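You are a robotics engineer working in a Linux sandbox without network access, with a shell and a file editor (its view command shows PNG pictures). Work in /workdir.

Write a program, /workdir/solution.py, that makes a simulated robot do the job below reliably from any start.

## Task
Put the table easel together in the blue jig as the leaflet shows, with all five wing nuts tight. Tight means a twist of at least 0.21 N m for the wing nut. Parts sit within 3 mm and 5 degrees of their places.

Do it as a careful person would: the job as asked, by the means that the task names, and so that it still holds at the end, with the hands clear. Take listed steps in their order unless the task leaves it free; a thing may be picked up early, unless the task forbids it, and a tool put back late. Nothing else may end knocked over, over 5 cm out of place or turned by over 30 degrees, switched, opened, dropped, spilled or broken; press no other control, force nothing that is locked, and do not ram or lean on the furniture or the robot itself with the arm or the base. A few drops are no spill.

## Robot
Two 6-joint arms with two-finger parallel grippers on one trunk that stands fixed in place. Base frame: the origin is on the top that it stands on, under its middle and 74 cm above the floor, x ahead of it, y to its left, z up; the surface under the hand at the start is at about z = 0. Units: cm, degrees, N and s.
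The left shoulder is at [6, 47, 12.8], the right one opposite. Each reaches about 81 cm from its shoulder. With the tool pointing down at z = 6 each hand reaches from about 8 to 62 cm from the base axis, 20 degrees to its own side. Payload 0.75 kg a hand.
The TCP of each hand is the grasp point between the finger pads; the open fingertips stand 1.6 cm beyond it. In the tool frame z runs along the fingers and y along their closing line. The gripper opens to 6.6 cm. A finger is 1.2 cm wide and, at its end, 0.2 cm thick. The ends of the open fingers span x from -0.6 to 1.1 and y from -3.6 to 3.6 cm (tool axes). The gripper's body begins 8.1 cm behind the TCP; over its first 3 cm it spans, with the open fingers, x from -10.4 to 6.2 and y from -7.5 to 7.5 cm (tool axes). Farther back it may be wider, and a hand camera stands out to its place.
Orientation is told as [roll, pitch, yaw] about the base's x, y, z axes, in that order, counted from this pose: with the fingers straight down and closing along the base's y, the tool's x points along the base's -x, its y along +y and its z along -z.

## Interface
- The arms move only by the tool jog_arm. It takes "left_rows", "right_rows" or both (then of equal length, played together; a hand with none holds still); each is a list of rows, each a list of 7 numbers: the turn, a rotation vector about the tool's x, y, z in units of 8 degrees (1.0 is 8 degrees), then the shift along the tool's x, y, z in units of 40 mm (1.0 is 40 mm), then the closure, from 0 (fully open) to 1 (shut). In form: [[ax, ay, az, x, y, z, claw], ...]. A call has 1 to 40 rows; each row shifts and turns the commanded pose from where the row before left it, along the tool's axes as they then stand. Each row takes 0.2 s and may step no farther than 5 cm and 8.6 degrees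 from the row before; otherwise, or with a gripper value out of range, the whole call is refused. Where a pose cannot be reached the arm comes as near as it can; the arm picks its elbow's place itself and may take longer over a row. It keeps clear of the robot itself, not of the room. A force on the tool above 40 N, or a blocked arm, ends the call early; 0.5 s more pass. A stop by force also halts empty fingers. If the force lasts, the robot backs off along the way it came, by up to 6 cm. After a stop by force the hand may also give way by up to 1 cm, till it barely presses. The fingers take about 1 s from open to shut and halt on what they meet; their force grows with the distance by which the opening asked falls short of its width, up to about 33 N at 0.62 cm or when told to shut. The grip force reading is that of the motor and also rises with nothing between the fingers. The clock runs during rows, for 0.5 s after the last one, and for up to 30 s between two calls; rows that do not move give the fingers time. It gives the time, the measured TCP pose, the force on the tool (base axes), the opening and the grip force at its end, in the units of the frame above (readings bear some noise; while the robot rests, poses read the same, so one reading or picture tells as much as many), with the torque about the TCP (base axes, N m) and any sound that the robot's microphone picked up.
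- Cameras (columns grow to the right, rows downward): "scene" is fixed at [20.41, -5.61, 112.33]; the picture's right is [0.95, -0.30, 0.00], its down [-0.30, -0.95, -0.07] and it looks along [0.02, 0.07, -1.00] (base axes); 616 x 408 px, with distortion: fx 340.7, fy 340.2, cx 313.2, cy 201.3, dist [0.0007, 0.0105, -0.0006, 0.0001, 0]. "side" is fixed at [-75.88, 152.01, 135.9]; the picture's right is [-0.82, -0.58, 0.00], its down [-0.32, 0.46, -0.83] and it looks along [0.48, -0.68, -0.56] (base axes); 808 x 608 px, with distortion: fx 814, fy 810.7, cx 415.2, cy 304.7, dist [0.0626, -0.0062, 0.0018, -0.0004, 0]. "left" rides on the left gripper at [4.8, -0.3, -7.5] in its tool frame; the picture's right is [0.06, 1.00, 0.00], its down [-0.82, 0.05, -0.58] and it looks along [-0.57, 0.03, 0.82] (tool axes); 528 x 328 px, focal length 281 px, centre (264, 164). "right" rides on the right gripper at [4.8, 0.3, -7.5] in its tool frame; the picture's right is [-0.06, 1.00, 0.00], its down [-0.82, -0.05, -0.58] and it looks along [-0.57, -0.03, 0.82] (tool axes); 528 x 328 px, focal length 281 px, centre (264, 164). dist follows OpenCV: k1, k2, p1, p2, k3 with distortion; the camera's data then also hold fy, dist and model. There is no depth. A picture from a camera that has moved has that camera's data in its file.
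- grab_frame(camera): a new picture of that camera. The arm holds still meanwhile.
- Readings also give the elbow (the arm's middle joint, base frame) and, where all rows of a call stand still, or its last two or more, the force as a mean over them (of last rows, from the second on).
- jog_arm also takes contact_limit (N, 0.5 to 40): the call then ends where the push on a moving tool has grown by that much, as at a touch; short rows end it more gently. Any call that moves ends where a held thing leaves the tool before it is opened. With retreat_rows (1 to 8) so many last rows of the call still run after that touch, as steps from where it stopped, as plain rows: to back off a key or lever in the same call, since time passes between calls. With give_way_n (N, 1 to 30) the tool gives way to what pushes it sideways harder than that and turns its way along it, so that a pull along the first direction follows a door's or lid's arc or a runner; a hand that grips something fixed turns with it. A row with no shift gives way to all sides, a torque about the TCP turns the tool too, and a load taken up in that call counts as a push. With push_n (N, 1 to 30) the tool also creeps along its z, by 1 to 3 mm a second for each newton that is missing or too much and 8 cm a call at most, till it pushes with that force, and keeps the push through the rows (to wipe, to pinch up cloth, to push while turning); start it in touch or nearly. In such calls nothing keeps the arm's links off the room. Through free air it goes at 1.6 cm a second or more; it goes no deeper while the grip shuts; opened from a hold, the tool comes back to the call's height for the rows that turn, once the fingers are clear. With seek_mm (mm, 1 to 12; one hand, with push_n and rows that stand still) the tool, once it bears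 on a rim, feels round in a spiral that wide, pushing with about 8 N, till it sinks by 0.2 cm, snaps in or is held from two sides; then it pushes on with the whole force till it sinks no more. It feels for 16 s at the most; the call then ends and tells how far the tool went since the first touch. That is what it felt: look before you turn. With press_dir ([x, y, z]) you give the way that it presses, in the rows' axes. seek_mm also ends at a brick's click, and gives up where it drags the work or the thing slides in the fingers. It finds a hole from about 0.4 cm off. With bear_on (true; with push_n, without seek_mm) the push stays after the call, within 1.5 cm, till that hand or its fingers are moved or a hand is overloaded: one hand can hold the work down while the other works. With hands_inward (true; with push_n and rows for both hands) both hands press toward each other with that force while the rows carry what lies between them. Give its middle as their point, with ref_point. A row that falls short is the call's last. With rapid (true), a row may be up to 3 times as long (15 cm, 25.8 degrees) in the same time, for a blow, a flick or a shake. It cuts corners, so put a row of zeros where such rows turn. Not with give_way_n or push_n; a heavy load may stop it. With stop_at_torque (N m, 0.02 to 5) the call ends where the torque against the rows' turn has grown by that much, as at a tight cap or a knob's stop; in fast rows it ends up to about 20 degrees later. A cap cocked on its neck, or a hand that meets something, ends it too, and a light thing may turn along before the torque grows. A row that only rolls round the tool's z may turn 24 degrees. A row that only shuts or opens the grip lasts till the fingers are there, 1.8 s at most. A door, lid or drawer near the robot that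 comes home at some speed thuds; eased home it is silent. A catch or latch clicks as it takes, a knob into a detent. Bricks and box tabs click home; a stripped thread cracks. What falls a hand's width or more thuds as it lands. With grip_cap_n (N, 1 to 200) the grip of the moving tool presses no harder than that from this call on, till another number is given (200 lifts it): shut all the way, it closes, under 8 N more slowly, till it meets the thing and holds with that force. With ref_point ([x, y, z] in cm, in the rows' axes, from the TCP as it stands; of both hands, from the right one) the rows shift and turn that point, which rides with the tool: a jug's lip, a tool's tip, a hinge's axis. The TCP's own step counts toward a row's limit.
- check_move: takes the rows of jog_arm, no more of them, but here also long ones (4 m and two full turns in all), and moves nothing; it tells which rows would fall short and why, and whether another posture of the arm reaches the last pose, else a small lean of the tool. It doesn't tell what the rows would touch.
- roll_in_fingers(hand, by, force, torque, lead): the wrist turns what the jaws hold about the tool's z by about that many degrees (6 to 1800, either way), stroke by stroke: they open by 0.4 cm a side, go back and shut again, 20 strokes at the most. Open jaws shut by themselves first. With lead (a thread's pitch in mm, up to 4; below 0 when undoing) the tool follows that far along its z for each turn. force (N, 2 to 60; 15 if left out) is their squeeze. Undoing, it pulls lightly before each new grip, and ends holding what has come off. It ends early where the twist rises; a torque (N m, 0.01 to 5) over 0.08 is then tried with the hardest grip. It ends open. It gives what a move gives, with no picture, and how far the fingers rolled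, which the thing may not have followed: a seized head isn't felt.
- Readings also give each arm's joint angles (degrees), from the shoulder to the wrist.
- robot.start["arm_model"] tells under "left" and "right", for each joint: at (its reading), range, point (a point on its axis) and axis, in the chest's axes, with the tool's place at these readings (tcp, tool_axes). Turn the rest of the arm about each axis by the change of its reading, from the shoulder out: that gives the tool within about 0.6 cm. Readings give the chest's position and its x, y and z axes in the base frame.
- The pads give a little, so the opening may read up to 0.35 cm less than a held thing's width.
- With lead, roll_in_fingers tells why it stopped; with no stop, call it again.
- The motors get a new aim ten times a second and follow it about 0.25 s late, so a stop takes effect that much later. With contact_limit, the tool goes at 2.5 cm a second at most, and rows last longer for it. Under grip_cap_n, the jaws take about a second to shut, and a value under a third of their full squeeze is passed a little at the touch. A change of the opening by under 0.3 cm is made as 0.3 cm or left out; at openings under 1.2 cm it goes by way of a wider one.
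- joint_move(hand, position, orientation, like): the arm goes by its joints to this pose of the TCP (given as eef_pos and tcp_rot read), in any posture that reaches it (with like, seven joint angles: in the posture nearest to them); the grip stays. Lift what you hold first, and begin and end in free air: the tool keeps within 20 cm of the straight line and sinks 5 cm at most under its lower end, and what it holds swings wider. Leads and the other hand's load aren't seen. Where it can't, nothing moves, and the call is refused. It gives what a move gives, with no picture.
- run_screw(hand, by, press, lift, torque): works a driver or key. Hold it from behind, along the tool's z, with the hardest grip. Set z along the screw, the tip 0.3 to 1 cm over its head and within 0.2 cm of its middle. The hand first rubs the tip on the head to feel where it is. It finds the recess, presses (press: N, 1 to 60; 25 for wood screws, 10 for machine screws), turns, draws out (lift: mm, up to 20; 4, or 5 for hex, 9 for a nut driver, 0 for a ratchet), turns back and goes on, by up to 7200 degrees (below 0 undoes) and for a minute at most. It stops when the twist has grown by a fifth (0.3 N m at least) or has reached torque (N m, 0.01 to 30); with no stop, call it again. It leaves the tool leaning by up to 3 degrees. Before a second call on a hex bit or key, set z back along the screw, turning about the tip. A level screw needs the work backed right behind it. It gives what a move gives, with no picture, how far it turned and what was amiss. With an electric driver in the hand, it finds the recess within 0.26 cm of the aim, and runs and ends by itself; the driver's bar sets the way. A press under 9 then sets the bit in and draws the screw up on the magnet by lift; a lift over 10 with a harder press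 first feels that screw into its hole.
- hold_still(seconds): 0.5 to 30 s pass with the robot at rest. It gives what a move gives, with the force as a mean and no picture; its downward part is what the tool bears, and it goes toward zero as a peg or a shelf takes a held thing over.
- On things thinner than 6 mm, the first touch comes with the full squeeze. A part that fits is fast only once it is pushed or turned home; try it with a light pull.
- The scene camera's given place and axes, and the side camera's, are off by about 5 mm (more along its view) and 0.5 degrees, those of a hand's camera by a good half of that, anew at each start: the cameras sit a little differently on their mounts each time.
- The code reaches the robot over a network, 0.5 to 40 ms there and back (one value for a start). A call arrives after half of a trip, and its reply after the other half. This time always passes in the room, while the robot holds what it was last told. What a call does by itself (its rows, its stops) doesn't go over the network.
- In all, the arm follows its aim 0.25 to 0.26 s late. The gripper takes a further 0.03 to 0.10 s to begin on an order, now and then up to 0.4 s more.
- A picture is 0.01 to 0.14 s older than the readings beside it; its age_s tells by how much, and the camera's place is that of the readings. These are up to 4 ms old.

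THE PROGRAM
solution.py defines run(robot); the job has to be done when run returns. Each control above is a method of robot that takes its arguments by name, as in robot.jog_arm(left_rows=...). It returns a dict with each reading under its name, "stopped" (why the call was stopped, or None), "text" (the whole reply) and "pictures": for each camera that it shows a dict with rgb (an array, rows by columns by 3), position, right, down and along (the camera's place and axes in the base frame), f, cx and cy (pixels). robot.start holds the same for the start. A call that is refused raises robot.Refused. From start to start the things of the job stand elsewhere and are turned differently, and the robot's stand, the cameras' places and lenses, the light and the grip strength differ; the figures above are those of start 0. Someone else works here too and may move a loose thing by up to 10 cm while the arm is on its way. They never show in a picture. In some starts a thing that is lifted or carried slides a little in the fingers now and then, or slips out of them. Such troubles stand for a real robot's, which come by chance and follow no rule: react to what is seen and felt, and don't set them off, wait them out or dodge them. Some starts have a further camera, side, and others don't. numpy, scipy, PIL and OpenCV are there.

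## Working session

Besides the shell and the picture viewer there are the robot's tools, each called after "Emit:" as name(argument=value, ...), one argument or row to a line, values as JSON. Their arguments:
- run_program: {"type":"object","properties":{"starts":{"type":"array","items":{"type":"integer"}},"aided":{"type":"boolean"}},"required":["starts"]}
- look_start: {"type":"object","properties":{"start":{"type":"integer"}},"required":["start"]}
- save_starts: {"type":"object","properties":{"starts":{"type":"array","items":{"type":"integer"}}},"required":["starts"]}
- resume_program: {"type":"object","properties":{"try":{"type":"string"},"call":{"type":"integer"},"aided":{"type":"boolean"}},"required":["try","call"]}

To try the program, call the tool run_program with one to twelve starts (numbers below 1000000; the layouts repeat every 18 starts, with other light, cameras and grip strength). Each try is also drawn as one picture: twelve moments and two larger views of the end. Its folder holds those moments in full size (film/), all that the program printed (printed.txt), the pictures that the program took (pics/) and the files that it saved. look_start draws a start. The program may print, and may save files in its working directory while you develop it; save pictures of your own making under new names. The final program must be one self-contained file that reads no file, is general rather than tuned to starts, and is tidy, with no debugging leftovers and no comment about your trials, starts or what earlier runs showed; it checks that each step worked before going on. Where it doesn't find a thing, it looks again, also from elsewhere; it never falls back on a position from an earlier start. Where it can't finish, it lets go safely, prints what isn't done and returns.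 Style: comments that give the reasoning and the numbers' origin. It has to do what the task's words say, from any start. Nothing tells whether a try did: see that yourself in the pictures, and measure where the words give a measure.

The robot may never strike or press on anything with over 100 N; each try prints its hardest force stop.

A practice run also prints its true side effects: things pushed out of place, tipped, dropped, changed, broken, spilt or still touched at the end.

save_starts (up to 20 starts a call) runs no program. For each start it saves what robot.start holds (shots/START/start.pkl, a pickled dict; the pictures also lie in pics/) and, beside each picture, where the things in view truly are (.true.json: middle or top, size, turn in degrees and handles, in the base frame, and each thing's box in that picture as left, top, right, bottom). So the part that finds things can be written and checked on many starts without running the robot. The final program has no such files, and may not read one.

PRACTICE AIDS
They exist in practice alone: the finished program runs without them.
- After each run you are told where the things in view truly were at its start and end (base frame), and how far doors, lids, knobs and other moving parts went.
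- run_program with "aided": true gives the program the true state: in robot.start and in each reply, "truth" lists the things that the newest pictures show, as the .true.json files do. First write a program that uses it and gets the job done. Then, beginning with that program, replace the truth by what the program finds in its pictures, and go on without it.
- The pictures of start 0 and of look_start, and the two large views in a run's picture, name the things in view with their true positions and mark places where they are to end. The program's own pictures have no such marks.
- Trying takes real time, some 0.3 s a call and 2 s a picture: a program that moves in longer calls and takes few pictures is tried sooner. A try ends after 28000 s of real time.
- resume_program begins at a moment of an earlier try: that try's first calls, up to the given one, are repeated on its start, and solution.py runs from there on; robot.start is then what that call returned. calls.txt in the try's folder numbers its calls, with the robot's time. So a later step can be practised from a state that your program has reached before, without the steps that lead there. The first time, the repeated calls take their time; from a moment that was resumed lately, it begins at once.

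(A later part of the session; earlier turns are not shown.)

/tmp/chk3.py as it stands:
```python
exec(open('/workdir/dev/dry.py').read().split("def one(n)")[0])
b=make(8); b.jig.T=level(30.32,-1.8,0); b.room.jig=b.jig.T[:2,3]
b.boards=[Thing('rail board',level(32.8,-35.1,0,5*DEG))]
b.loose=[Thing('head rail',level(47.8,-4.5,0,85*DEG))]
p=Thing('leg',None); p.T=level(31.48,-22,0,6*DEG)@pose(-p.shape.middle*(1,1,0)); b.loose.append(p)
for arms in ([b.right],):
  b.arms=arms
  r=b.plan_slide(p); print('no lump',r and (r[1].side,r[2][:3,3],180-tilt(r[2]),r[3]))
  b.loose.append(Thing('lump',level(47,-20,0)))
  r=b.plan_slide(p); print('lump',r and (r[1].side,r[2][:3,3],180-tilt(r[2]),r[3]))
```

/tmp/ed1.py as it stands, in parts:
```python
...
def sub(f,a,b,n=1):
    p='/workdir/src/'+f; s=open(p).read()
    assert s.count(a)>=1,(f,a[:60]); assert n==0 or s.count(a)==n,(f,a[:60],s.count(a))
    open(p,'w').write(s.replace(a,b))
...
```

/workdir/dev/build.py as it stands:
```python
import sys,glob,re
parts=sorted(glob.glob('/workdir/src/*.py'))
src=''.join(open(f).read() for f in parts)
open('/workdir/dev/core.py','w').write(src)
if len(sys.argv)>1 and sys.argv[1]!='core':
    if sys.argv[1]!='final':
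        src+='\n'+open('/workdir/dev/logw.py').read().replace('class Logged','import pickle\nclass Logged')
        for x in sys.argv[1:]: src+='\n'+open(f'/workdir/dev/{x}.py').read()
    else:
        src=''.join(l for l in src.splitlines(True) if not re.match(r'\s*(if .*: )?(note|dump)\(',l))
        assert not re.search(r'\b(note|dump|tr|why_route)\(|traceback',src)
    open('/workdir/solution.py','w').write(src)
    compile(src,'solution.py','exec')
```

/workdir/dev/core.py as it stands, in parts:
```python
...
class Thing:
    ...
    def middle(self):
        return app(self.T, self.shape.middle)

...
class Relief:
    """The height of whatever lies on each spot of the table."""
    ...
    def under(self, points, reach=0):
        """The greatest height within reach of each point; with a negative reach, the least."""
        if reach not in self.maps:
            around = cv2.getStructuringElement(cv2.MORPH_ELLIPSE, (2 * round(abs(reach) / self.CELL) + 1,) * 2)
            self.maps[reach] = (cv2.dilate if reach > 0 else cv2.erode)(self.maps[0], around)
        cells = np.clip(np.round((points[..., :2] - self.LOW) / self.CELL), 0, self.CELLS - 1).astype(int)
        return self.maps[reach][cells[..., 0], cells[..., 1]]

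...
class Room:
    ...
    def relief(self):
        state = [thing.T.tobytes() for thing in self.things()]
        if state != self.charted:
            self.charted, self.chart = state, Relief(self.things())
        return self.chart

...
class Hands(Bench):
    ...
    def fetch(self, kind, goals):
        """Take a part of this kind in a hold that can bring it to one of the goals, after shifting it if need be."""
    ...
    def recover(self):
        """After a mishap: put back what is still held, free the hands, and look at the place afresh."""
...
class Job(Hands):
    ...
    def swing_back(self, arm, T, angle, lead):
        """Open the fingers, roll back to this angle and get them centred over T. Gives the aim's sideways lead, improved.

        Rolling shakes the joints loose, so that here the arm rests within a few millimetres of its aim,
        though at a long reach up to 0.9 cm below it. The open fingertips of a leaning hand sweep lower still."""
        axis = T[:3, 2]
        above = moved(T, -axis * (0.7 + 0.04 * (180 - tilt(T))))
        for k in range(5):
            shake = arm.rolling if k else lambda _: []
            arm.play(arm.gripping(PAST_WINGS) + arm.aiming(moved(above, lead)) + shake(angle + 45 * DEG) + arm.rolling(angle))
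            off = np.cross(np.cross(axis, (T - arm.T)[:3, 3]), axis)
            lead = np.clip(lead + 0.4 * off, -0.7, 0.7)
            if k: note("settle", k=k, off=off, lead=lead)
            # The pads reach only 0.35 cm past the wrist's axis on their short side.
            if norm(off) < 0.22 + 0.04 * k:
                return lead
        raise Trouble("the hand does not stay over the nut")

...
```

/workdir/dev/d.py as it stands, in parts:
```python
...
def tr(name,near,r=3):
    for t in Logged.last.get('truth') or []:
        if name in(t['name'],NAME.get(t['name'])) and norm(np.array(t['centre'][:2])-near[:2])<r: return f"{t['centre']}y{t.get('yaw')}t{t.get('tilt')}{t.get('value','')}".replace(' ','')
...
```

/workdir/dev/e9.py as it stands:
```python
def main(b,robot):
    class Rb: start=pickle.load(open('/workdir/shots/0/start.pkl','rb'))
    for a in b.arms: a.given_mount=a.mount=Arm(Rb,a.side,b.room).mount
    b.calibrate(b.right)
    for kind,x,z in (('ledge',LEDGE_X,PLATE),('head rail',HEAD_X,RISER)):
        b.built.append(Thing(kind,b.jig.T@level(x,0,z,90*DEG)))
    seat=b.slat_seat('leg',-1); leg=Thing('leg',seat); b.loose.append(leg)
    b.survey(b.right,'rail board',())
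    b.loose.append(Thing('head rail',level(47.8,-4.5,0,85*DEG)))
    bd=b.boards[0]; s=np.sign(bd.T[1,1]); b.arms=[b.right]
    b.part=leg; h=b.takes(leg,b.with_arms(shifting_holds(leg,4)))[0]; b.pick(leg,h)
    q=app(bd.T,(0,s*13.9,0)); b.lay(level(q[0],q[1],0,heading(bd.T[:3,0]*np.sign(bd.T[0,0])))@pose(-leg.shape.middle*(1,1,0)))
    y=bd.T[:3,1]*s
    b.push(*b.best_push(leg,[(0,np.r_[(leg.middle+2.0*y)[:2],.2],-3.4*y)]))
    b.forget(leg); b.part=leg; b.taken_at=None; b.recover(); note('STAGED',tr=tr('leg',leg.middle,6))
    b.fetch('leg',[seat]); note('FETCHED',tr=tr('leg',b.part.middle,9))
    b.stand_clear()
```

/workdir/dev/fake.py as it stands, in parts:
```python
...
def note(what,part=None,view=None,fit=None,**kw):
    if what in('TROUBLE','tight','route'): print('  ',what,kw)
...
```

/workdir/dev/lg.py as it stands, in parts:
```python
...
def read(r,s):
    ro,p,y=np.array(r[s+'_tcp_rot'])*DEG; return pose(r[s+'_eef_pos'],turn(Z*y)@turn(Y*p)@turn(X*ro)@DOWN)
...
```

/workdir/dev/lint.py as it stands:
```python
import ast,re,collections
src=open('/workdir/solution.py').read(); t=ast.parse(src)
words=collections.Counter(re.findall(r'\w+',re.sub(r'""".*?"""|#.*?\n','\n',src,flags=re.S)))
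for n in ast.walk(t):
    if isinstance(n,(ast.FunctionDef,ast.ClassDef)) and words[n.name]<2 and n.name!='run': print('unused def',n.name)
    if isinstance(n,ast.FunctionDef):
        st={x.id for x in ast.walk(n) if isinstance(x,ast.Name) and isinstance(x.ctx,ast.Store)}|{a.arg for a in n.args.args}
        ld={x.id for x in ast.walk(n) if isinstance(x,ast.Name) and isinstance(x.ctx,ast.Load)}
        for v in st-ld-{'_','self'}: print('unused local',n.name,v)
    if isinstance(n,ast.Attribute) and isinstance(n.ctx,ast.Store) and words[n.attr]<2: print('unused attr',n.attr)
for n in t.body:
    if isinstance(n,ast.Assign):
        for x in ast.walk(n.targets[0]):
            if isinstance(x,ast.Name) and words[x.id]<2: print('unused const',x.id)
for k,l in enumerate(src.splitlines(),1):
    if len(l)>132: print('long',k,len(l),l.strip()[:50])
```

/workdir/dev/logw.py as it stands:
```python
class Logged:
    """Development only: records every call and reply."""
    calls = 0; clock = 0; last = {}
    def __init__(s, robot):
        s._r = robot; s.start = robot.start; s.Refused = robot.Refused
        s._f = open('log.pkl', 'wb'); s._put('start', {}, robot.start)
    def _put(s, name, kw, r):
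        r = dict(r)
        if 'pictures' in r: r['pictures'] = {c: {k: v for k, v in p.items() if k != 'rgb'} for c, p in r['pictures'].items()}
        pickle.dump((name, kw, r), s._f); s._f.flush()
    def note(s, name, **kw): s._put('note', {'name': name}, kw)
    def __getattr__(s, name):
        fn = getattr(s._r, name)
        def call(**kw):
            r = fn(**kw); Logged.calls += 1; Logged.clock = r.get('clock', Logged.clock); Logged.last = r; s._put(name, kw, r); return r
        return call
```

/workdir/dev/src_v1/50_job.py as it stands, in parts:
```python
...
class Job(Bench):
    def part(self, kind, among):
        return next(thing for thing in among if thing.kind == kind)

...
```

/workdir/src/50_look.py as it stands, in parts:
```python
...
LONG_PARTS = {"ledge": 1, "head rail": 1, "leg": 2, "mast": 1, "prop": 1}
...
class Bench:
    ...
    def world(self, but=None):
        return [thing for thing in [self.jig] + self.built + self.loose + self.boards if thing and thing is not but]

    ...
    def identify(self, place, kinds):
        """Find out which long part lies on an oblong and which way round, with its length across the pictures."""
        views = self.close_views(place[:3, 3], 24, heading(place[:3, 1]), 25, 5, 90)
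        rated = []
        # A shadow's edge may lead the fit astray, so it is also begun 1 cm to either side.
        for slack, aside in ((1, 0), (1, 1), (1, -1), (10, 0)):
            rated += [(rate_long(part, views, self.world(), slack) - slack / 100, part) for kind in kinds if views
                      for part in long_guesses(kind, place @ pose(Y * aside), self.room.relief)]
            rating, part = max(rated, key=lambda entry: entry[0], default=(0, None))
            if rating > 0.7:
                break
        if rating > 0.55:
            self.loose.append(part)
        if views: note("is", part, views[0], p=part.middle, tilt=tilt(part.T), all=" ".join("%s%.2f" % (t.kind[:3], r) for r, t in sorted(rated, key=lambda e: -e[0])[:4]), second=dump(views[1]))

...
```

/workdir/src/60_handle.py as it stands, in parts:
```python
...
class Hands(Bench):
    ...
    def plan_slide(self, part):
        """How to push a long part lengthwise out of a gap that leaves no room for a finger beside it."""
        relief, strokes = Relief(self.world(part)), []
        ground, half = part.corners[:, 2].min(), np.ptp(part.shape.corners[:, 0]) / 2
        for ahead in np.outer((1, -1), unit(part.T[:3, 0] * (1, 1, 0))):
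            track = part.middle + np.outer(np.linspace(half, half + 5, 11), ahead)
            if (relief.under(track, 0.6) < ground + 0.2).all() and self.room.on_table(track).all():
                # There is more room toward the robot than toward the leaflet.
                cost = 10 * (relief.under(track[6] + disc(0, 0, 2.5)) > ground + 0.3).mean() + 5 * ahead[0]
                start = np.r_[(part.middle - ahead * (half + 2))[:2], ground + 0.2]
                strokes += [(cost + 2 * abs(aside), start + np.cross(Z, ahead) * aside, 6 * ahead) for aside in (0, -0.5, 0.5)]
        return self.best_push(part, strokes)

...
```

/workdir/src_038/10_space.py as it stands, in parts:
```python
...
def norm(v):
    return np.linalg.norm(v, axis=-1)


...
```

View /workdir/v/a.png

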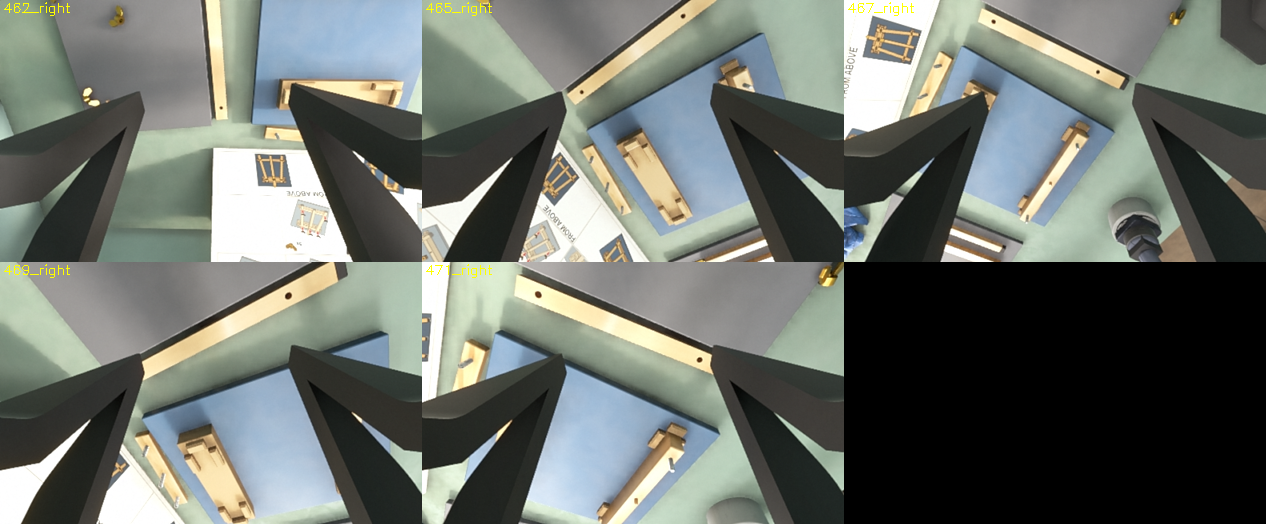

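```bash
cd /workdir; python - <<'EOF'
s=open('dev/e9.py').read()
s=s.replace("""    b.fetch('leg',[seat]); note('FETCHED',tr=tr('leg',b.part.middle,9))
""","""    for k in range(5):
        try: b.fetch('leg',[seat]); note('FETCHED',tr=tr('leg',b.part.middle,9)); break
        except Trouble as e: note('TROUBLE',why=str(e)); b.troubles.append('x'); b.recover()
""")
open('dev/e9.py','w').write(s)
EOF
python dev/build.py d e7 e9
```

```text
(no output)
```

Emit:
resume_program(
  try="038_start278",
  call=339,
  aided=true,
)

```text
start 278: the program ran to its end; ended at 622 s after 138 calls; force stops 0; side effects: none; picture: runs/044_start278/film.png
truly, at the start (base frame, cm): picture ledge middle [32.5, -25.8, 3.8], turned 5.0 degrees; head rail middle [32.9, -31.0, 3.0], turned 5.0 degrees; easel leg middle [31.9, 39.9, 1.7], turned -89.0 degrees; easel leg middle [32.1, 34.3, 1.7], turned -89.0 degrees; easel mast middle [32.3, 28.7, 1.7], turned -89.0 degrees; hinged prop middle [42.3, 23.3, 1.5], turned -89.0 degrees; thick washer middle [42.6, -39.0, 2.1], turned -85.0 degrees; wing nut middle [18.5, -34.9, 0.9], turned 50.0 degrees; wing nut middle [24.5, -45.3, 1.6], turned 23.0 degrees; wing nut middle [40.7, -42.7, 1.6], turned -158.0 degrees; wing nut middle [46.5, -37.6, 1.6], turned -110.0 degrees; wing nut middle [28.1, -35.7, 1.6], turned -34.0 degrees; easel jig middle [30.5, -1.6, 2.4], turned -90.0 degrees; easel leaflet middle [60.9, -1.1, 13.3], turned -91.0 degrees; prop leg middle [30.2, 23.1, 1.6], turned to 0.0 degrees (shut 0.0, open 30.0); rail board middle [33.2, -33.8, 1.0], turned -85.0 degrees
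truly, at the end (base frame, cm): picture ledge middle [21.5, -1.6, 4.3], turned -90.0 degrees; head rail middle [48.0, -4.3, 1.9], turned 85.0 degrees; easel leg middle [31.9, 39.9, 1.7], turned -89.0 degrees; easel leg middle [31.6, -21.6, 0.6], turned -85.0 degrees; easel mast middle [32.3, 28.7, 1.7], turned -89.0 degrees; hinged prop middle [42.3, 23.3, 1.5], turned -89.0 degrees; thick washer middle [42.7, -40.0, 2.1], turned -85.0 degrees; wing nut middle [18.5, -35.3, 0.9], turned 40.0 degrees; wing nut middle [24.5, -46.5, 1.6], turned 25.0 degrees; wing nut middle [40.8, -43.8, 1.6], turned -157.0 degrees; wing nut middle [46.6, -38.6, 1.6], turned -109.0 degrees; wing nut middle [28.1, -36.9, 1.6], turned -34.0 degrees; rail board middle [33.2, -35.0, 1.0], turned -85.0 degrees; leg board middle [32.2, 31.5, 0.6], turned -89.0 degrees; prop leg middle [30.2, 23.1, 1.6], turned to 0.0 degrees (shut 0.0, open 30.0); blue team shirt middle [60.4, 37.0, 3.1], its own corners (two of the hem, then the upper outer ends) [[63.6, 38.2, 0.9], [61.0, 38.8, 0.1], [54.6, 45.7, 0.1], [63.1, 27.1, 0.2]], the middle of its top edge [56.0, 35.4, 0.2], 21% lying open
truly, parts that move: prop leg turns from 0 (shut) to 30 (open) degrees: 0 at the start, 0 to 0 on the way, 0 at the end
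```

```bash
cd /workdir; cut -c1-220 runs/044_start278/notes.txt | tail -n +9
```

```text
[83|520s] still? head rail rating=0.88 moved=0.07
[83|520s] oblong #2 share=0.78 p=31.93,-21.86,2.00 yaw=6.00
[87|528s] is leg #4 p=31.37,-21.85,0.57 tilt=0.09 all=leg0.95 leg0.48 mas0.43 mas0.38 second=#3
[87|528s] lumps at=28,-37,1 18,-35,0 39,-44,1 47,-20,0
[87|528s] STAGED tr=[31.6,-21.6,0.6]y-85.0t0
[87|528s] TROUBLE why=no hand can take the leg as it lies
[95|543s] still? head rail rating=0.84 moved=0.04
[95|543s] still? leg rating=0.91 moved=0.15
[95|543s] oblong #5 share=0.33 p=31.62,-21.85,2.00 yaw=6.00
[99|550s] is leg #7 p=31.36,-21.87,0.71 tilt=2.48 all=leg0.77 pro0.53 pro0.53 pro0.52 second=#6
[99|550s] lumps at=47,-39,1 28,-37,1 47,-20,0
[99|550s] TROUBLE why=no hand can take the leg as it lies
[107|566s] still? head rail rating=0.86 moved=0.06
[107|566s] still? leg rating=0.92 moved=0.20
[107|566s] still? leg rating=0.85 moved=0.13
[107|566s] oblong #8 share=0.33 p=31.62,-21.85,2.00 yaw=6.00
[111|573s] is mast #10 p=30.29,-22.17,1.04 tilt=12.35 all=mas0.65 pro0.51 pro0.50 pro0.50 second=#9
[111|573s] lumps at=47,-39,1 18,-35,0 28,-37,1
[111|573s] TROUBLE why=no hand can take the leg as it lies
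[119|587s] still? head rail rating=0.89 moved=0.05
[119|587s] still? leg rating=0.50 moved=0.03
[119|587s] still? leg rating=0.96 moved=0.08
[119|587s] still? mast rating=0.72 moved=0.11
[119|587s] lumps at=18,-35,0 28,-37,1 41,-44,1 39,-45,1 47,-19,0
[119|587s] TROUBLE why=no hand can take the leg as it lies
[127|602s] still? head rail rating=0.86 moved=0.05
[127|602s] still? leg rating=1.00 moved=0.03
[127|602s] still? leg rating=0.95 moved=0.09
[127|602s] still? mast rating=0.66 moved=0.09
[127|602s] lumps at=47,-39,1 18,-35,0 41,-44,1 28,-37,1 47,-20,0
[127|602s] TROUBLE why=no hand can take the leg as it lies
[135|615s] still? head rail rating=0.83 moved=0.05
[135|615s] still? leg rating=1.00 moved=0.02
[135|615s] still? leg rating=0.97 moved=0.08
[135|615s] still? mast rating=0.67 moved=0.10
[135|615s] lumps at=47,-39,1 28,-37,1
[138|622s] end real=259.88
```

```bash
cd /workdir; cat > /tmp/ed9.py <<'EOF'
exec(open('/tmp/ed1.py').read())
sub('60_handle.py',"""leaves no room for a finger beside it.\"\"\"
""","""leaves no room for a finger beside it.\"\"\"
        # A lump at its end is more often a glint than a nut, and a nut would only be pushed along.
        self.loose = [thing for thing in self.loose if thing.kind != "lump" or norm(thing.middle - part.corners).min() > 4]
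""")
sub('50_look.py',"""        if rating > 0.55:
            self.loose.append(part)
""","""        # One that would lie inside a known thing is that thing, seen twice.
        if rating > 0.55 and part.middle[2] > self.room.relief.under(part.middle):
            self.loose.append(part)
""")
EOF
python /tmp/ed9.py; grep -n "^def norm" -A3 src/10_space.py; python dev/build.py d e7 e9; python /tmp/chk3.py
```

```text
40:def norm(v):
41-    return np.linalg.norm(v, axis=-1)
42-
43-
no lump ('right', array([ 46.15, -20.26,   1.87]), np.float64(0.0), array([-5.97, -0.63, -0.  ]))
lump ('right', array([ 46.15, -20.26,   1.87]), np.float64(0.0), array([-5.97, -0.63, -0.  ]))
```

Emit:
resume_program(
  try="038_start278",
  call=339,
  aided=true,
)

```text
start 278: the program ran to its end; ended at 1395 s after 479 calls; force stops 0; side effects: none; picture: runs/045_start278/film.png
truly, at the start (base frame, cm): picture ledge middle [32.5, -25.8, 3.8], turned 5.0 degrees; head rail middle [32.9, -31.0, 3.0], turned 5.0 degrees; easel leg middle [31.9, 39.9, 1.7], turned -89.0 degrees; easel leg middle [32.1, 34.3, 1.7], turned -89.0 degrees; easel mast middle [32.3, 28.7, 1.7], turned -89.0 degrees; hinged prop middle [42.3, 23.3, 1.5], turned -89.0 degrees; thick washer middle [42.6, -39.0, 2.1], turned -85.0 degrees; wing nut middle [18.5, -34.9, 0.9], turned 50.0 degrees; wing nut middle [24.5, -45.3, 1.6], turned 23.0 degrees; wing nut middle [40.7, -42.7, 1.6], turned -158.0 degrees; wing nut middle [46.5, -37.6, 1.6], turned -110.0 degrees; wing nut middle [28.1, -35.7, 1.6], turned -34.0 degrees; easel jig middle [30.5, -1.6, 2.4], turned -90.0 degrees; easel leaflet middle [60.9, -1.1, 13.3], turned -91.0 degrees; prop leg middle [30.2, 23.1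, 1.6], turned to 0.0 degrees (shut 0.0, open 30.0); rail board middle [33.2, -33.8, 1.0], turned -85.0 degrees
truly, at the end (base frame, cm): picture ledge middle [21.5, -1.6, 4.3], turned -90.0 degrees; head rail middle [48.0, -4.3, 1.9], turned 85.0 degrees; easel leg middle [31.9, 39.9, 1.7], turned -89.0 degrees; easel leg middle [31.7, -22.7, 0.6], turned -85.0 degrees; easel mast middle [32.3, 28.7, 1.7], turned -89.0 degrees; hinged prop middle [42.3, 23.3, 1.5], turned -89.0 degrees; thick washer middle [42.7, -40.1, 2.1], turned -84.0 degrees; wing nut middle [18.5, -35.3, 0.9], turned 40.0 degrees; wing nut middle [24.5, -46.7, 1.6], turned 26.0 degrees; wing nut middle [40.8, -43.9, 1.6], turned -157.0 degrees; wing nut middle [46.6, -38.7, 1.6], turned -109.0 degrees; wing nut middle [28.1, -37.1, 1.6], turned -34.0 degrees; rail board middle [33.2, -35.1, 1.0], turned -85.0 degrees; leg board middle [32.2, 31.5, 0.6], turned -89.0 degrees; prop leg middle [30.2, 23.1, 1.6], turned to 0.0 degrees (shut 0.0, open 30.0); blue team shirt middle [60.4, 37.0, 3.1], its own corners (two of the hem, then the upper outer ends) [[63.6, 38.2, 0.9], [61.0, 38.8, 0.1], [54.6, 45.7, 0.1], [63.1, 27.1, 0.2]], the middle of its top edge [56.0, 35.4, 0.2], 21% lying open
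truly, parts that move: prop leg turns from 0 (shut) to 30 (open) degrees: 0 at the start, 0 to 0 on the way, 0 at the end
```

```bash
cd /workdir; cut -c1-220 runs/045_start278/notes.txt | tail -n +9
```

```text
[82|519s] still? head rail rating=0.87 moved=0.06
[82|519s] oblong #2 share=0.86 p=31.69,-22.99,2.00 yaw=6.00
[86|526s] is leg #4 p=31.38,-22.94,0.60 tilt=0.31 all=leg0.80 pro0.53 pro0.50 pro0.50 second=#3
[86|526s] oblong #5 share=0.45 p=19.44,-24.24,2.00 yaw=6.00
[90|534s] is prop #7 p=19.65,-24.21,1.52 tilt=0.09 all=pro0.23 pro0.22 pro0.22 pro0.22 second=#6
[90|534s] oblong #8 share=0.45 p=42.44,-21.99,2.00 yaw=4.00
[94|542s] is prop #10 p=41.16,-22.15,1.56 tilt=1.00 all=pro0.32 pro0.32 pro0.31 pro0.31 second=#9
[94|542s] oblong #11 share=0.40 p=44.19,-21.74,2.00 yaw=6.00
[98|549s] is prop #13 p=44.27,-21.88,1.55 tilt=4.97 all=pro0.30 pro0.29 pro0.29 pro0.29 second=#12
[98|549s] lumps at=18,-35,0 28,-37,1 20,-24,1 40,-44,1 47,-19,0
[98|549s] STAGED tr=[31.7,-22.7,0.6]y-85.0t0
[106|560s] still? head rail rating=0.75 moved=0.27
[106|560s] oblong #14 share=0.79 p=31.60,-23.29,2.00 yaw=6.00
[110|568s] is leg #16 p=31.36,-22.91,0.56 tilt=0.79 all=leg0.79 pro0.54 pro0.54 pro0.54 second=#15
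[110|568s] oblong #17 share=0.42 p=42.10,-22.29,2.00 yaw=6.00
[114|577s] is prop #19 p=40.87,-22.16,1.51 tilt=0.13 all=pro0.29 pro0.29 pro0.29 pro0.28 second=#18
[114|577s] oblong #20 share=0.37 p=19.10,-24.29,2.00 yaw=4.00
[118|586s] is prop #22 p=19.29,-24.25,1.51 tilt=0.09 all=pro0.22 pro0.22 pro0.22 pro0.21 second=#21
[118|586s] oblong #23 share=0.36 p=44.10,-22.04,2.00 yaw=6.00
[122|596s] is prop #25 p=43.98,-21.91,1.61 tilt=1.98 all=pro0.31 pro0.28 pro0.27 pro0.27 second=#24
[122|596s] lumps at=18,-35,0 47,-39,1 40,-44,1 28,-37,1 24,-47,0 19,-24,1
[128|611s] still? head rail rating=0.76 moved=0.13
[128|611s] oblong #26 share=0.42 p=30.57,-22.29,2.00 yaw=4.00
[132|619s] is leg #28 p=31.41,-22.92,0.55 tilt=0.03 all=leg0.88 mas0.53 pro0.49 pro0.46 second=#27
[132|619s] lumps at=38,-22,1 48,8,0
[138|631s] oblong #29 share=0.42 p=30.32,-22.56,2.00 yaw=4.00
[142|638s] is prop #31 p=30.76,-23.11,1.51 tilt=0.15 all=pro0.52 mas0.52 pro0.52 mas0.51 second=#30
[142|638s] oblong #32 share=0.37 p=31.82,-22.31,2.00 yaw=4.00
[146|646s] is leg #34 p=31.41,-22.92,0.56 tilt=0.01 all=leg0.95 pro0.51 leg0.48 mas0.45 second=#33
[146|646s] oblong #35 share=0.32 p=18.82,-23.06,2.00 yaw=2.00
[150|653s] is prop #37 p=19.43,-24.17,1.52 tilt=0.09 all=pro0.24 pro0.24 pro0.24 pro0.23 second=#36
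[150|653s] lumps at=32,-22,0
[159|670s] oblong #38 share=0.76 p=32.85,39.96,2.00 yaw=2.00
[160|676s] oblong #39 share=0.70 p=33.10,23.21,2.00 yaw=2.00
[164|685s] is mast #41 p=32.30,21.89,0.58 tilt=0.19 all=mas0.47 pro0.42 mas0.41 pro0.32 second=#40
[164|685s] oblong #42 share=0.50 p=32.60,28.96,2.00 yaw=2.00
[164|685s] oblong #43 share=0.45 p=30.85,28.96,2.00 yaw=2.00
[164|685s] lumps at=20,39,0 45,23,0 46,40,0 46,29,0 21,22,0 19,29,0 23,-0,2
[164|685s] TROUBLE why=no leg is to be seen
[172|708s] still? head rail rating=0.75 moved=0.13
[172|708s] oblong #44 share=0.52 p=31.82,-22.04,2.00 yaw=4.00
[176|716s] is leg #46 p=31.40,-22.93,0.55 tilt=0.02 all=leg0.81 pro0.47 leg0.44 pro0.43 second=#45
[176|716s] lumps at=39,-22,0 31,-22,0
[184|726s] still? head rail rating=0.71 moved=0.26
[184|726s] oblong #47 share=0.77 p=31.60,-23.29,2.00 yaw=6.00
[188|734s] is leg #49 p=31.37,-23.00,0.72 tilt=1.55 all=leg0.63 pro0.59 pro0.57 pro0.56 second=#48
[188|734s] oblong #50 share=0.42 p=42.10,-22.29,2.00 yaw=6.00
[192|743s] is prop #52 p=41.28,-22.09,1.56 tilt=1.01 all=pro0.35 pro0.34 pro0.33 pro0.32 second=#51
[192|743s] oblong #53 share=0.37 p=19.10,-24.29,2.00 yaw=4.00
[196|752s] is prop #55 p=19.46,-24.20,1.52 tilt=0.07 all=pro0.21 pro0.20 pro0.20 pro0.19 second=#54
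[196|752s] oblong #56 share=0.36 p=44.10,-22.04,2.00 yaw=6.00
[200|761s] is prop #58 p=44.01,-21.88,1.51 tilt=0.14 all=pro0.31 pro0.31 pro0.27 pro0.27 second=#57
[200|761s] lumps at=18,-35,0 40,-44,1 46,-39,1 28,-37,1 24,-47,0 19,-24,1
[206|778s] still? head rail rating=0.77 moved=0.10
[206|778s] oblong #59 share=0.55 p=31.82,-22.29,2.00 yaw=4.00
[210|785s] is leg #61 p=31.41,-22.94,0.55 tilt=0.02 all=leg0.90 mas0.46 pro0.45 leg0.44 second=#60
[210|785s] lumps at=39,-22,0 31,-22,0
[216|799s] oblong #62 share=0.50 p=27.82,-22.56,2.00 yaw=4.00
[220|808s] is prop #64 p=27.65,-23.42,1.51 tilt=0.11 all=pro0.46 pro0.45 pro0.39 pro0.38 second=#63
[220|808s] lumps at=24,-23,0
[229|823s] oblong #65 share=0.75 p=32.85,39.96,2.00 yaw=2.00
[230|829s] oblong #66 share=0.70 p=33.10,23.21,2.00 yaw=2.00
[234|838s] is mast #68 p=32.23,21.87,0.58 tilt=0.15 all=mas0.39 pro0.36 mas0.36 pro0.30 second=#67
[234|838s] oblong #69 share=0.50 p=32.60,28.96,2.00 yaw=2.00
[234|838s] oblong #70 share=0.45 p=30.85,28.96,2.00 yaw=2.00
[234|838s] lumps at=20,39,0 46,29,0 46,40,0 45,23,0 21,22,0 23,-0,2 19,28,0
[234|838s] TROUBLE why=no leg is to be seen
[242|861s] still? head rail rating=0.73 moved=0.15
[242|861s] oblong #71 share=0.41 p=30.57,-22.29,2.00 yaw=4.00
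[246|870s] is leg #73 p=31.38,-22.91,0.55 tilt=0.80 all=leg0.79 pro0.60 pro0.59 mas0.53 second=#72
[246|870s] lumps at=38,-22,1 48,9,0
[254|880s] still? head rail rating=0.72 moved=0.27
[254|880s] oblong #74 share=0.77 p=31.60,-23.29,2.00 yaw=6.00
[258|889s] is leg #76 p=31.37,-22.94,0.57 tilt=0.46 all=leg0.80 pro0.57 pro0.55 pro0.55 second=#75
[258|889s] oblong #77 share=0.42 p=42.10,-22.29,2.00 yaw=6.00
[262|897s] is prop #79 p=41.81,-22.11,1.51 tilt=0.15 all=pro0.28 pro0.28 pro0.27 pro0.27 second=#78
[262|897s] oblong #80 share=0.37 p=19.10,-24.29,2.00 yaw=4.00
[266|907s] is prop #82 p=19.15,-24.25,1.52 tilt=0.07 all=pro0.22 pro0.21 pro0.21 pro0.20 second=#81
[266|907s] oblong #83 share=0.37 p=44.10,-22.04,2.00 yaw=6.00
[270|916s] is prop #85 p=43.78,-21.89,1.51 tilt=0.13 all=pro0.27 pro0.26 pro0.25 pro0.24 second=#84
[270|916s] lumps at=18,-35,0 47,-39,1 40,-44,1 28,-37,1 24,-47,0 19,-24,1 47,-19,0
[276|931s] still? head rail rating=0.77 moved=0.12
[276|931s] oblong #86 share=0.41 p=30.07,-22.54,2.00 yaw=4.00
[280|940s] is mast #88 p=30.16,-23.12,0.53 tilt=0.07 all=mas0.54 pro0.52 pro0.51 pro0.50 second=#87
[280|940s] oblong #89 share=0.38 p=31.57,-22.29,2.00 yaw=2.00
[284|947s] is leg #91 p=31.39,-22.92,0.54 tilt=0.31 all=leg0.77 leg0.55 pro0.47 pro0.47 second=#90
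[284|947s] lumps at=38,-22,0
[290|962s] oblong #92 share=0.51 p=27.82,-22.56,2.00 yaw=4.00
[294|971s] is prop #94 p=27.42,-23.42,1.51 tilt=0.10 all=pro0.48 pro0.48 pro0.40 pro0.40 second=#93
[294|971s] lumps at=24,-23,0 32,15,0
[303|986s] oblong #95 share=0.75 p=32.85,39.96,2.00 yaw=2.00
[304|992s] oblong #96 share=0.71 p=33.10,23.21,2.00 yaw=2.00
[308|1002s] is prop #98 p=32.04,23.16,1.42 tilt=2.57 all=pro0.41 mas0.33 mas0.33 pro0.32 second=#97
[308|1002s] oblong #99 share=0.50 p=32.60,28.96,2.00 yaw=2.00
[308|1002s] oblong #100 share=0.45 p=30.85,28.96,2.00 yaw=2.00
[308|1002s] lumps at=20,39,0 45,23,0 46,40,0 46,29,0 21,22,0 19,29,0 23,-0,2
[308|1002s] TROUBLE why=no leg is to be seen
[316|1027s] still? head rail rating=0.73 moved=0.12
[316|1027s] oblong #101 share=0.41 p=30.57,-22.29,2.00 yaw=4.00
[320|1036s] is leg #103 p=31.40,-22.92,0.54 tilt=0.03 all=leg0.87 mas0.52 pro0.49 pro0.47 second=#102
[320|1036s] oblong #104 share=0.31 p=49.07,-4.54,4.50 yaw=90.00
[324|1046s] is mast #106 p=50.03,-4.03,1.49 tilt=3.00 all=mas0.16 mas0.15 pro0.12 pro0.11 second=#105
[324|1046s] lumps at=38,-22,0 24,14,0
[332|1059s] still? head rail rating=0.74 moved=0.30
[332|1059s] oblong #107 share=0.79 p=31.60,-23.29,2.00 yaw=6.00
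[336|1068s] is leg #109 p=31.39,-22.96,0.61 tilt=0.77 all=leg0.78 pro0.55 pro0.54 pro0.54 second=#108
[336|1068s] oblong #110 share=0.41 p=42.10,-22.29,2.00 yaw=6.00
[340|1078s] is prop #112 p=40.89,-22.13,1.51 tilt=0.10 all=pro0.32 pro0.32 pro0.31 pro0.31 second=#111
[340|1078s] oblong #113 share=0.37 p=19.10,-24.29,2.00 yaw=4.00
[344|1088s] is prop #115 p=19.30,-24.24,1.51 tilt=0.09 all=pro0.22 pro0.21 pro0.21 pro0.21 second=#114
[344|1088s] oblong #116 share=0.36 p=44.10,-22.04,2.00 yaw=6.00
[348|1098s] is prop #118 p=43.79,-21.89,1.51 tilt=0.14 all=pro0.29 pro0.26 pro0.25 pro0.25 second=#117
[348|1098s] lumps at=47,-39,1 18,-35,0 40,-44,1 28,-37,1 24,-47,0 19,-24,1 45,-40,1
[354|1114s] still? head rail rating=0.76 moved=0.13
[354|1114s] oblong #119 share=0.53 p=31.82,-22.29,2.00 yaw=4.00
[358|1122s] is leg #121 p=31.42,-22.92,0.56 tilt=0.01 all=leg0.95 pro0.53 leg0.48 mas0.44 second=#120
[358|1122s] oblong #122 share=0.33 p=49.07,-8.54,4.50 yaw=90.00
[362|1132s] is leg #124 p=46.81,-7.34,3.45 tilt=13.00 all=leg0.16 pro0.13 mas0.12 mas0.11 second=#123
[362|1132s] lumps at=39,-22,0 48,8,0 31,-22,0 48,5,0
[368|1145s] lumps at=35,-22,0
[377|1160s] oblong #125 share=0.73 p=32.85,39.96,2.00 yaw=2.00
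[378|1166s] oblong #126 share=0.67 p=33.10,23.21,2.00 yaw=2.00
[382|1177s] is mast #128 p=32.33,21.91,0.59 tilt=0.23 all=mas0.44 mas0.39 pro0.35 pro0.35 second=#127
[382|1177s] oblong #129 share=0.42 p=32.60,29.21,2.00 yaw=2.00
[382|1177s] oblong #130 share=0.41 p=22.85,39.71,2.00 yaw=2.00
[382|1177s] lumps at=20,39,0 46,40,0 46,29,0 45,23,0 21,22,0 19,29,0 23,-0,2 23,2,2
[382|1177s] TROUBLE why=no leg is to be seen
[390|1200s] still? head rail rating=0.74 moved=0.13
[390|1200s] oblong #131 share=0.41 p=30.57,-22.29,2.00 yaw=4.00
[394|1208s] is leg #133 p=31.41,-22.90,0.54 tilt=0.04 all=leg0.87 pro0.49 mas0.47 pro0.46 second=#132
[394|1208s] oblong #134 share=0.32 p=49.07,-4.29,4.50 yaw=90.00
[398|1218s] is mast #136 p=49.87,-3.48,1.75 tilt=0.01 all=mas0.14 pro0.12 pro0.11 mas0.11 second=#135
[398|1218s] lumps at=38,-22,0 48,9,0
[406|1230s] still? head rail rating=0.75 moved=0.25
[406|1230s] oblong #137 share=0.78 p=31.60,-23.29,2.00 yaw=6.00
[410|1238s] is leg #139 p=31.40,-22.98,0.66 tilt=1.14 all=leg0.69 pro0.55 pro0.55 pro0.54 second=#138
[410|1238s] oblong #140 share=0.42 p=42.10,-22.29,2.00 yaw=6.00
[414|1247s] is prop #142 p=40.84,-22.17,1.56 tilt=1.00 all=pro0.30 pro0.28 pro0.28 pro0.28 second=#141
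[414|1247s] oblong #143 share=0.37 p=19.10,-24.29,2.00 yaw=4.00
[418|1256s] is prop #145 p=19.03,-24.28,1.51 tilt=0.09 all=pro0.22 pro0.20 pro0.20 pro0.19 second=#144
[418|1256s] oblong #146 share=0.36 p=44.10,-22.04,2.00 yaw=6.00
[422|1265s] is prop #148 p=43.91,-21.88,1.51 tilt=0.14 all=pro0.27 pro0.26 pro0.26 pro0.24 second=#147
[422|1265s] lumps at=47,-39,1 18,-35,0 40,-44,1 28,-37,1 24,-47,0 19,-24,1 45,-40,1
[428|1281s] still? head rail rating=0.71 moved=0.15
[428|1281s] oblong #149 share=0.54 p=31.82,-22.29,2.00 yaw=4.00
[432|1288s] is leg #151 p=31.42,-22.92,0.55 tilt=0.01 all=leg0.89 pro0.49 pro0.44 leg0.41 second=#150
[432|1288s] oblong #152 share=0.31 p=49.07,-8.54,4.50 yaw=90.00
[436|1298s] is leg #154 p=46.81,-7.29,3.45 tilt=13.01 all=leg0.13 mas0.13 pro0.13 mas0.13 second=#153
[436|1298s] lumps at=38,-22,0 48,7,0 31,-22,0
[442|1310s] lumps at=35,-22,0
[451|1324s] oblong #155 share=0.75 p=32.85,39.96,2.00 yaw=2.00
[452|1330s] oblong #156 share=0.68 p=33.10,23.21,2.00 yaw=2.00
[456|1340s] is mast #158 p=33.84,21.96,0.58 tilt=0.16 all=mas0.39 mas0.36 pro0.35 leg0.31 second=#157
[456|1340s] oblong #159 share=0.47 p=32.60,28.96,2.00 yaw=2.00
[456|1340s] oblong #160 share=0.43 p=22.85,39.71,2.00 yaw=2.00
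[456|1340s] lumps at=20,40,0 46,40,0 45,23,0 46,29,0 21,22,0 19,29,0 23,-0,2
[456|1340s] TROUBLE why=no leg is to be seen
[464|1362s] still? head rail rating=0.78 moved=0.10
[464|1362s] oblong #161 share=0.41 p=30.07,-22.54,2.00 yaw=4.00
[468|1370s] is mast #163 p=30.14,-23.11,0.53 tilt=0.08 all=mas0.55 mas0.49 pro0.49 pro0.47 second=#162
[468|1370s] oblong #164 share=0.36 p=31.82,-22.29,2.00 yaw=4.00
[472|1378s] is leg #166 p=31.42,-22.92,0.56 tilt=0.04 all=leg0.83 pro0.52 pro0.41 leg0.40 second=#165
[472|1378s] oblong #167 share=0.33 p=49.07,-4.79,4.50 yaw=90.00
[476|1387s] is prop #169 p=48.70,-6.99,4.10 tilt=5.98 all=pro0.13 pro0.13 pro0.12 mas0.10 second=#168
[476|1387s] lumps at=37,-22,0 48,9,0
[479|1395s] end real=1401.90
```

```bash
cd /workdir; cat > /tmp/ed9.py <<'EOF'
exec(open('/tmp/ed1.py').read())
sub('50_look.py',"""        # One that would lie inside a known thing is that thing, seen twice.
        if rating > 0.55 and part.middle[2] > self.room.relief.under(part.middle):
""","""        # One that would lie inside a known part is that part, seen twice.
        known = Relief([thing for thing in self.world() if thing.kind in LONG_PARTS])
        if rating > 0.55 and part.middle[2] > known.under(part.middle):
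""")
EOF
python /tmp/ed9.py; sed -i 's/-3.4\*y/-2.3*y/; s/range(5)/range(2)/' dev/e9.py; echo "CAP=720" >> dev/e9.py; python dev/build.py d e7 e9
```

```text
(no output)
```

Emit:
resume_program(
  try="038_start278",
  call=339,
  aided=true,
)

```text
start 278: the program ran to its end; ended at 693 s after 222 calls; force stops 0; side effects: none; picture: runs/046_start278/film.png
truly, at the start (base frame, cm): picture ledge middle [32.5, -25.8, 3.8], turned 5.0 degrees; head rail middle [32.9, -31.0, 3.0], turned 5.0 degrees; easel leg middle [31.9, 39.9, 1.7], turned -89.0 degrees; easel leg middle [32.1, 34.3, 1.7], turned -89.0 degrees; easel mast middle [32.3, 28.7, 1.7], turned -89.0 degrees; hinged prop middle [42.3, 23.3, 1.5], turned -89.0 degrees; thick washer middle [42.6, -39.0, 2.1], turned -85.0 degrees; wing nut middle [18.5, -34.9, 0.9], turned 50.0 degrees; wing nut middle [24.5, -45.3, 1.6], turned 23.0 degrees; wing nut middle [40.7, -42.7, 1.6], turned -158.0 degrees; wing nut middle [46.5, -37.6, 1.6], turned -110.0 degrees; wing nut middle [28.1, -35.7, 1.6], turned -34.0 degrees; easel jig middle [30.5, -1.6, 2.4], turned -90.0 degrees; easel leaflet middle [60.9, -1.1, 13.3], turned -91.0 degrees; prop leg middle [30.2, 23.1, 1.6], turned to 0.0 degrees (shut 0.0, open 30.0); rail board middle [33.2, -33.8, 1.0], turned -85.0 degrees
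truly, at the end (base frame, cm): picture ledge middle [21.5, -1.6, 4.3], turned -90.0 degrees; head rail middle [48.0, -4.3, 1.9], turned 85.0 degrees; easel leg middle [31.9, 39.9, 1.7], turned -89.0 degrees; easel leg middle [24.2, -27.4, 1.7], turned -90.0 degrees; easel mast middle [32.3, 28.7, 1.7], turned -89.0 degrees; hinged prop middle [42.3, 23.3, 1.5], turned -89.0 degrees; thick washer middle [42.6, -39.2, 2.1], turned -85.0 degrees; wing nut middle [18.5, -35.0, 0.9], turned 47.0 degrees; wing nut middle [24.5, -45.6, 1.6], turned 24.0 degrees; wing nut middle [40.7, -42.9, 1.6], turned -157.0 degrees; wing nut middle [46.5, -37.8, 1.6], turned -109.0 degrees; wing nut middle [28.1, -36.0, 1.6], turned -34.0 degrees; rail board middle [33.1, -34.1, 1.0], turned -85.0 degrees; leg board middle [32.2, 31.5, 0.6], turned -89.0 degrees; prop leg middle [30.2, 23.1, 1.6], turned to 0.0 degrees (shut 0.0, open 30.0); blue team shirt middle [60.4, 37.0, 3.1], its own corners (two of the hem, then the upper outer ends) [[63.6, 38.2, 0.9], [61.0, 38.8, 0.1], [54.6, 45.7, 0.1], [63.1, 27.1, 0.2]], the middle of its top edge [56.0, 35.4, 0.2], 21% lying open
truly, parts that move: prop leg turns from 0 (shut) to 30 (open) degrees: 0 at the start, 0 to 0 on the way, 0 at the end
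```

```bash
cd /workdir; cut -c1-220 runs/046_start278/notes.txt | tail -n +9 | head -40
```

```text
[83|520s] still? head rail rating=0.88 moved=0.05
[83|520s] oblong #2 share=0.78 p=31.77,-21.21,2.00 yaw=6.00
[87|527s] is leg #4 p=31.25,-21.12,0.57 tilt=0.09 all=leg0.95 leg0.49 mas0.43 mas0.39 second=#3
[87|527s] lumps at=18,-35,0 28,-36,1 41,-42,1 47,-19,0
[87|527s] STAGED tr=[31.5,-20.9,0.6]y-85.0t0
[104|548s] pushing leg short=-0.17 way=-5.97,-0.57,-0.00 lean=0.00 miss=-0.09,-0.08,0.17,-0.07,-0.00,0.00
[106|552s] shift leg arm=right cost=1.25 at=-21.51,0.00,1.92 lean=0.09 then=0.00 rest=0.00 to=24.36,-26.84,1.61 w=2.00 open=3.80
[108|558s] hover leg 0.92/198 #5 marks=0.75 moved=-0.47,0.61,-0.01
[125|573s] gripped leg short=0.01 opening=1.87 miss=0.02,-0.02,0.01,0.05,0.02,-0.13 pressed=0.00 F=3.50
[140|590s] laid leg short=-0.18 pressed=0.02 opening=1.87 F=6.00
[142|593s] plan leg arm=right cost=0.00 at=-15.45,0.00,1.92 lean=0.00 then=0.00 rest=0.00 to=28.64,-9.73,5.55 w=2.00 open=3.80
[144|596s] hover leg 0.98/151 #6 marks=1.00 moved=-0.02,-0.12,0.05
[163|614s] gripped leg short=-0.04 opening=1.87 miss=-0.01,0.01,0.11,-0.17,0.03,0.09 pressed=0.00 F=4.40
[164|616s] TROUBLE why=the right arm was stopped in row 6 (right hand): the held thing left the tool; the commanded pose is now the measured one
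[173|629s] oblong #7 share=0.85 p=24.27,-27.74,2.00 yaw=0.00
[177|636s] is leg #9 p=23.88,-27.55,1.60 tilt=0.38 all=leg0.79 pro0.47 leg0.39 pro0.34 second=#8
[177|636s] oblong #10 share=0.34 p=22.52,-27.74,2.00 yaw=178.00
[181|643s] is prop #12 p=22.83,-27.73,2.60 tilt=0.10 all=pro0.38 pro0.32 mas0.28 pro0.27 second=#11
[181|643s] lumps at=24,-46,1 41,-43,1 28,-36,1 18,-35,0 47,-36,1 45,-39,1
[181|643s] plan leg arm=right cost=0.06 at=-15.63,0.00,2.04 lean=10.03 then=10.00 rest=0.00 to=28.64,-9.73,5.55 w=2.00 open=3.80
[183|650s] hover leg 0.99/143 #13 marks=1.00 moved=0.00,0.02,0.04
[201|667s] gripped leg short=0.04 opening=1.87 miss=0.03,0.04,0.01,-0.18,0.23,-0.07 pressed=0.00 F=4.60
[202|669s] FETCHED tr=[24.0,-27.9,4.0]y-90.0t1
[217|684s] laid leg short=-0.00 pressed=0.18 opening=1.87 F=13.00
[222|693s] end real=316.01
```

```bash
cd /workdir; python dev/build.py core; python dev/dry.py 0 5 9 13 | cut -c1-260; python dev/build.py final; python dev/lint.py; wc -l solution.py; rm -rf src_047; cp -r src src_047; cp solution.py final_047.py; grep -n "open(\|pickle\|note(\|dump(" solution.py
```

```text
0 led:r0.0/0 hea:r0.0/0 (l1.0 w2.0 0>0 r0@30,-2) leg:r0.0/0 leg:l0.0/0 mas:l0.0/0 pro:l0.0/0 was:r0.1/0 (r2.4 w3.2 30>53 r32@38,-28) nut:r0.0/0 (r3.2 w3.2 30>54 r39@38,-32) nut:r0.0/0 PUSHrai[ 2.3 -0.  -0. ]lean0 (r2.7 w2.7 15>15 r115@30,-30) (r2.4 w3.2 30>53 
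5 led:r0.0/0 hea:r0.0/0 (l0.9 w2.0 0>0 r0@30,-2) leg:r0.0/0 leg:l0.0/0 mas:l0.0/0 pro:l0.0/0 was:r0.1/0 (r2.5 w3.2 30>53 r32@32,-36) nut:r0.0/0 (r4.2 w2.7 15>15 r115@26,-26) (r2.3 w3.2 30>53 r32@30,-26) nut:r0.0/0 (r2.0 w3.2 35>55 r25@36,-32) nut:r0.3/4 (r0.3 
9 led:r0.0/0 hea:r0.0/0 (l1.1 w2.0 15>15 r0@26,-7) leg:r0.0/0 leg:l0.0/0 mas:l0.0/0 (l1.1 w1.8 0>0 r0@32,23) !3q[] wall[[59. 23.  9.]] head7.7 pro:l0.1/10 was:r0.0/0 (r2.6 w3.2 30>53 r32@30,-32) nut:r0.0/0 (r0.3 w3.2 0>0 r115@32,-34) (r3.1 w3.2 25>51 r39@28,-3
13 led:r0.0/0 hea:r0.1/10 (l1.0 w2.0 0>0 r0@36,-2) leg:r0.0/0 leg:l0.0/0 mas:l0.0/0 pro:l0.1/10 was:r0.5/8 (r0.2 w3.2 0>0 r119@30,-30) (r2.3 w3.2 30>53 r32@34,-30) nut:r0.0/0 (r2.5 w3.2 35>55 r25@42,-30) nut:r0.0/0 (r2.3 w3.2 30>53 r32@38,-38) nut:r1.7/10 (r2.
2293 solution.py
```

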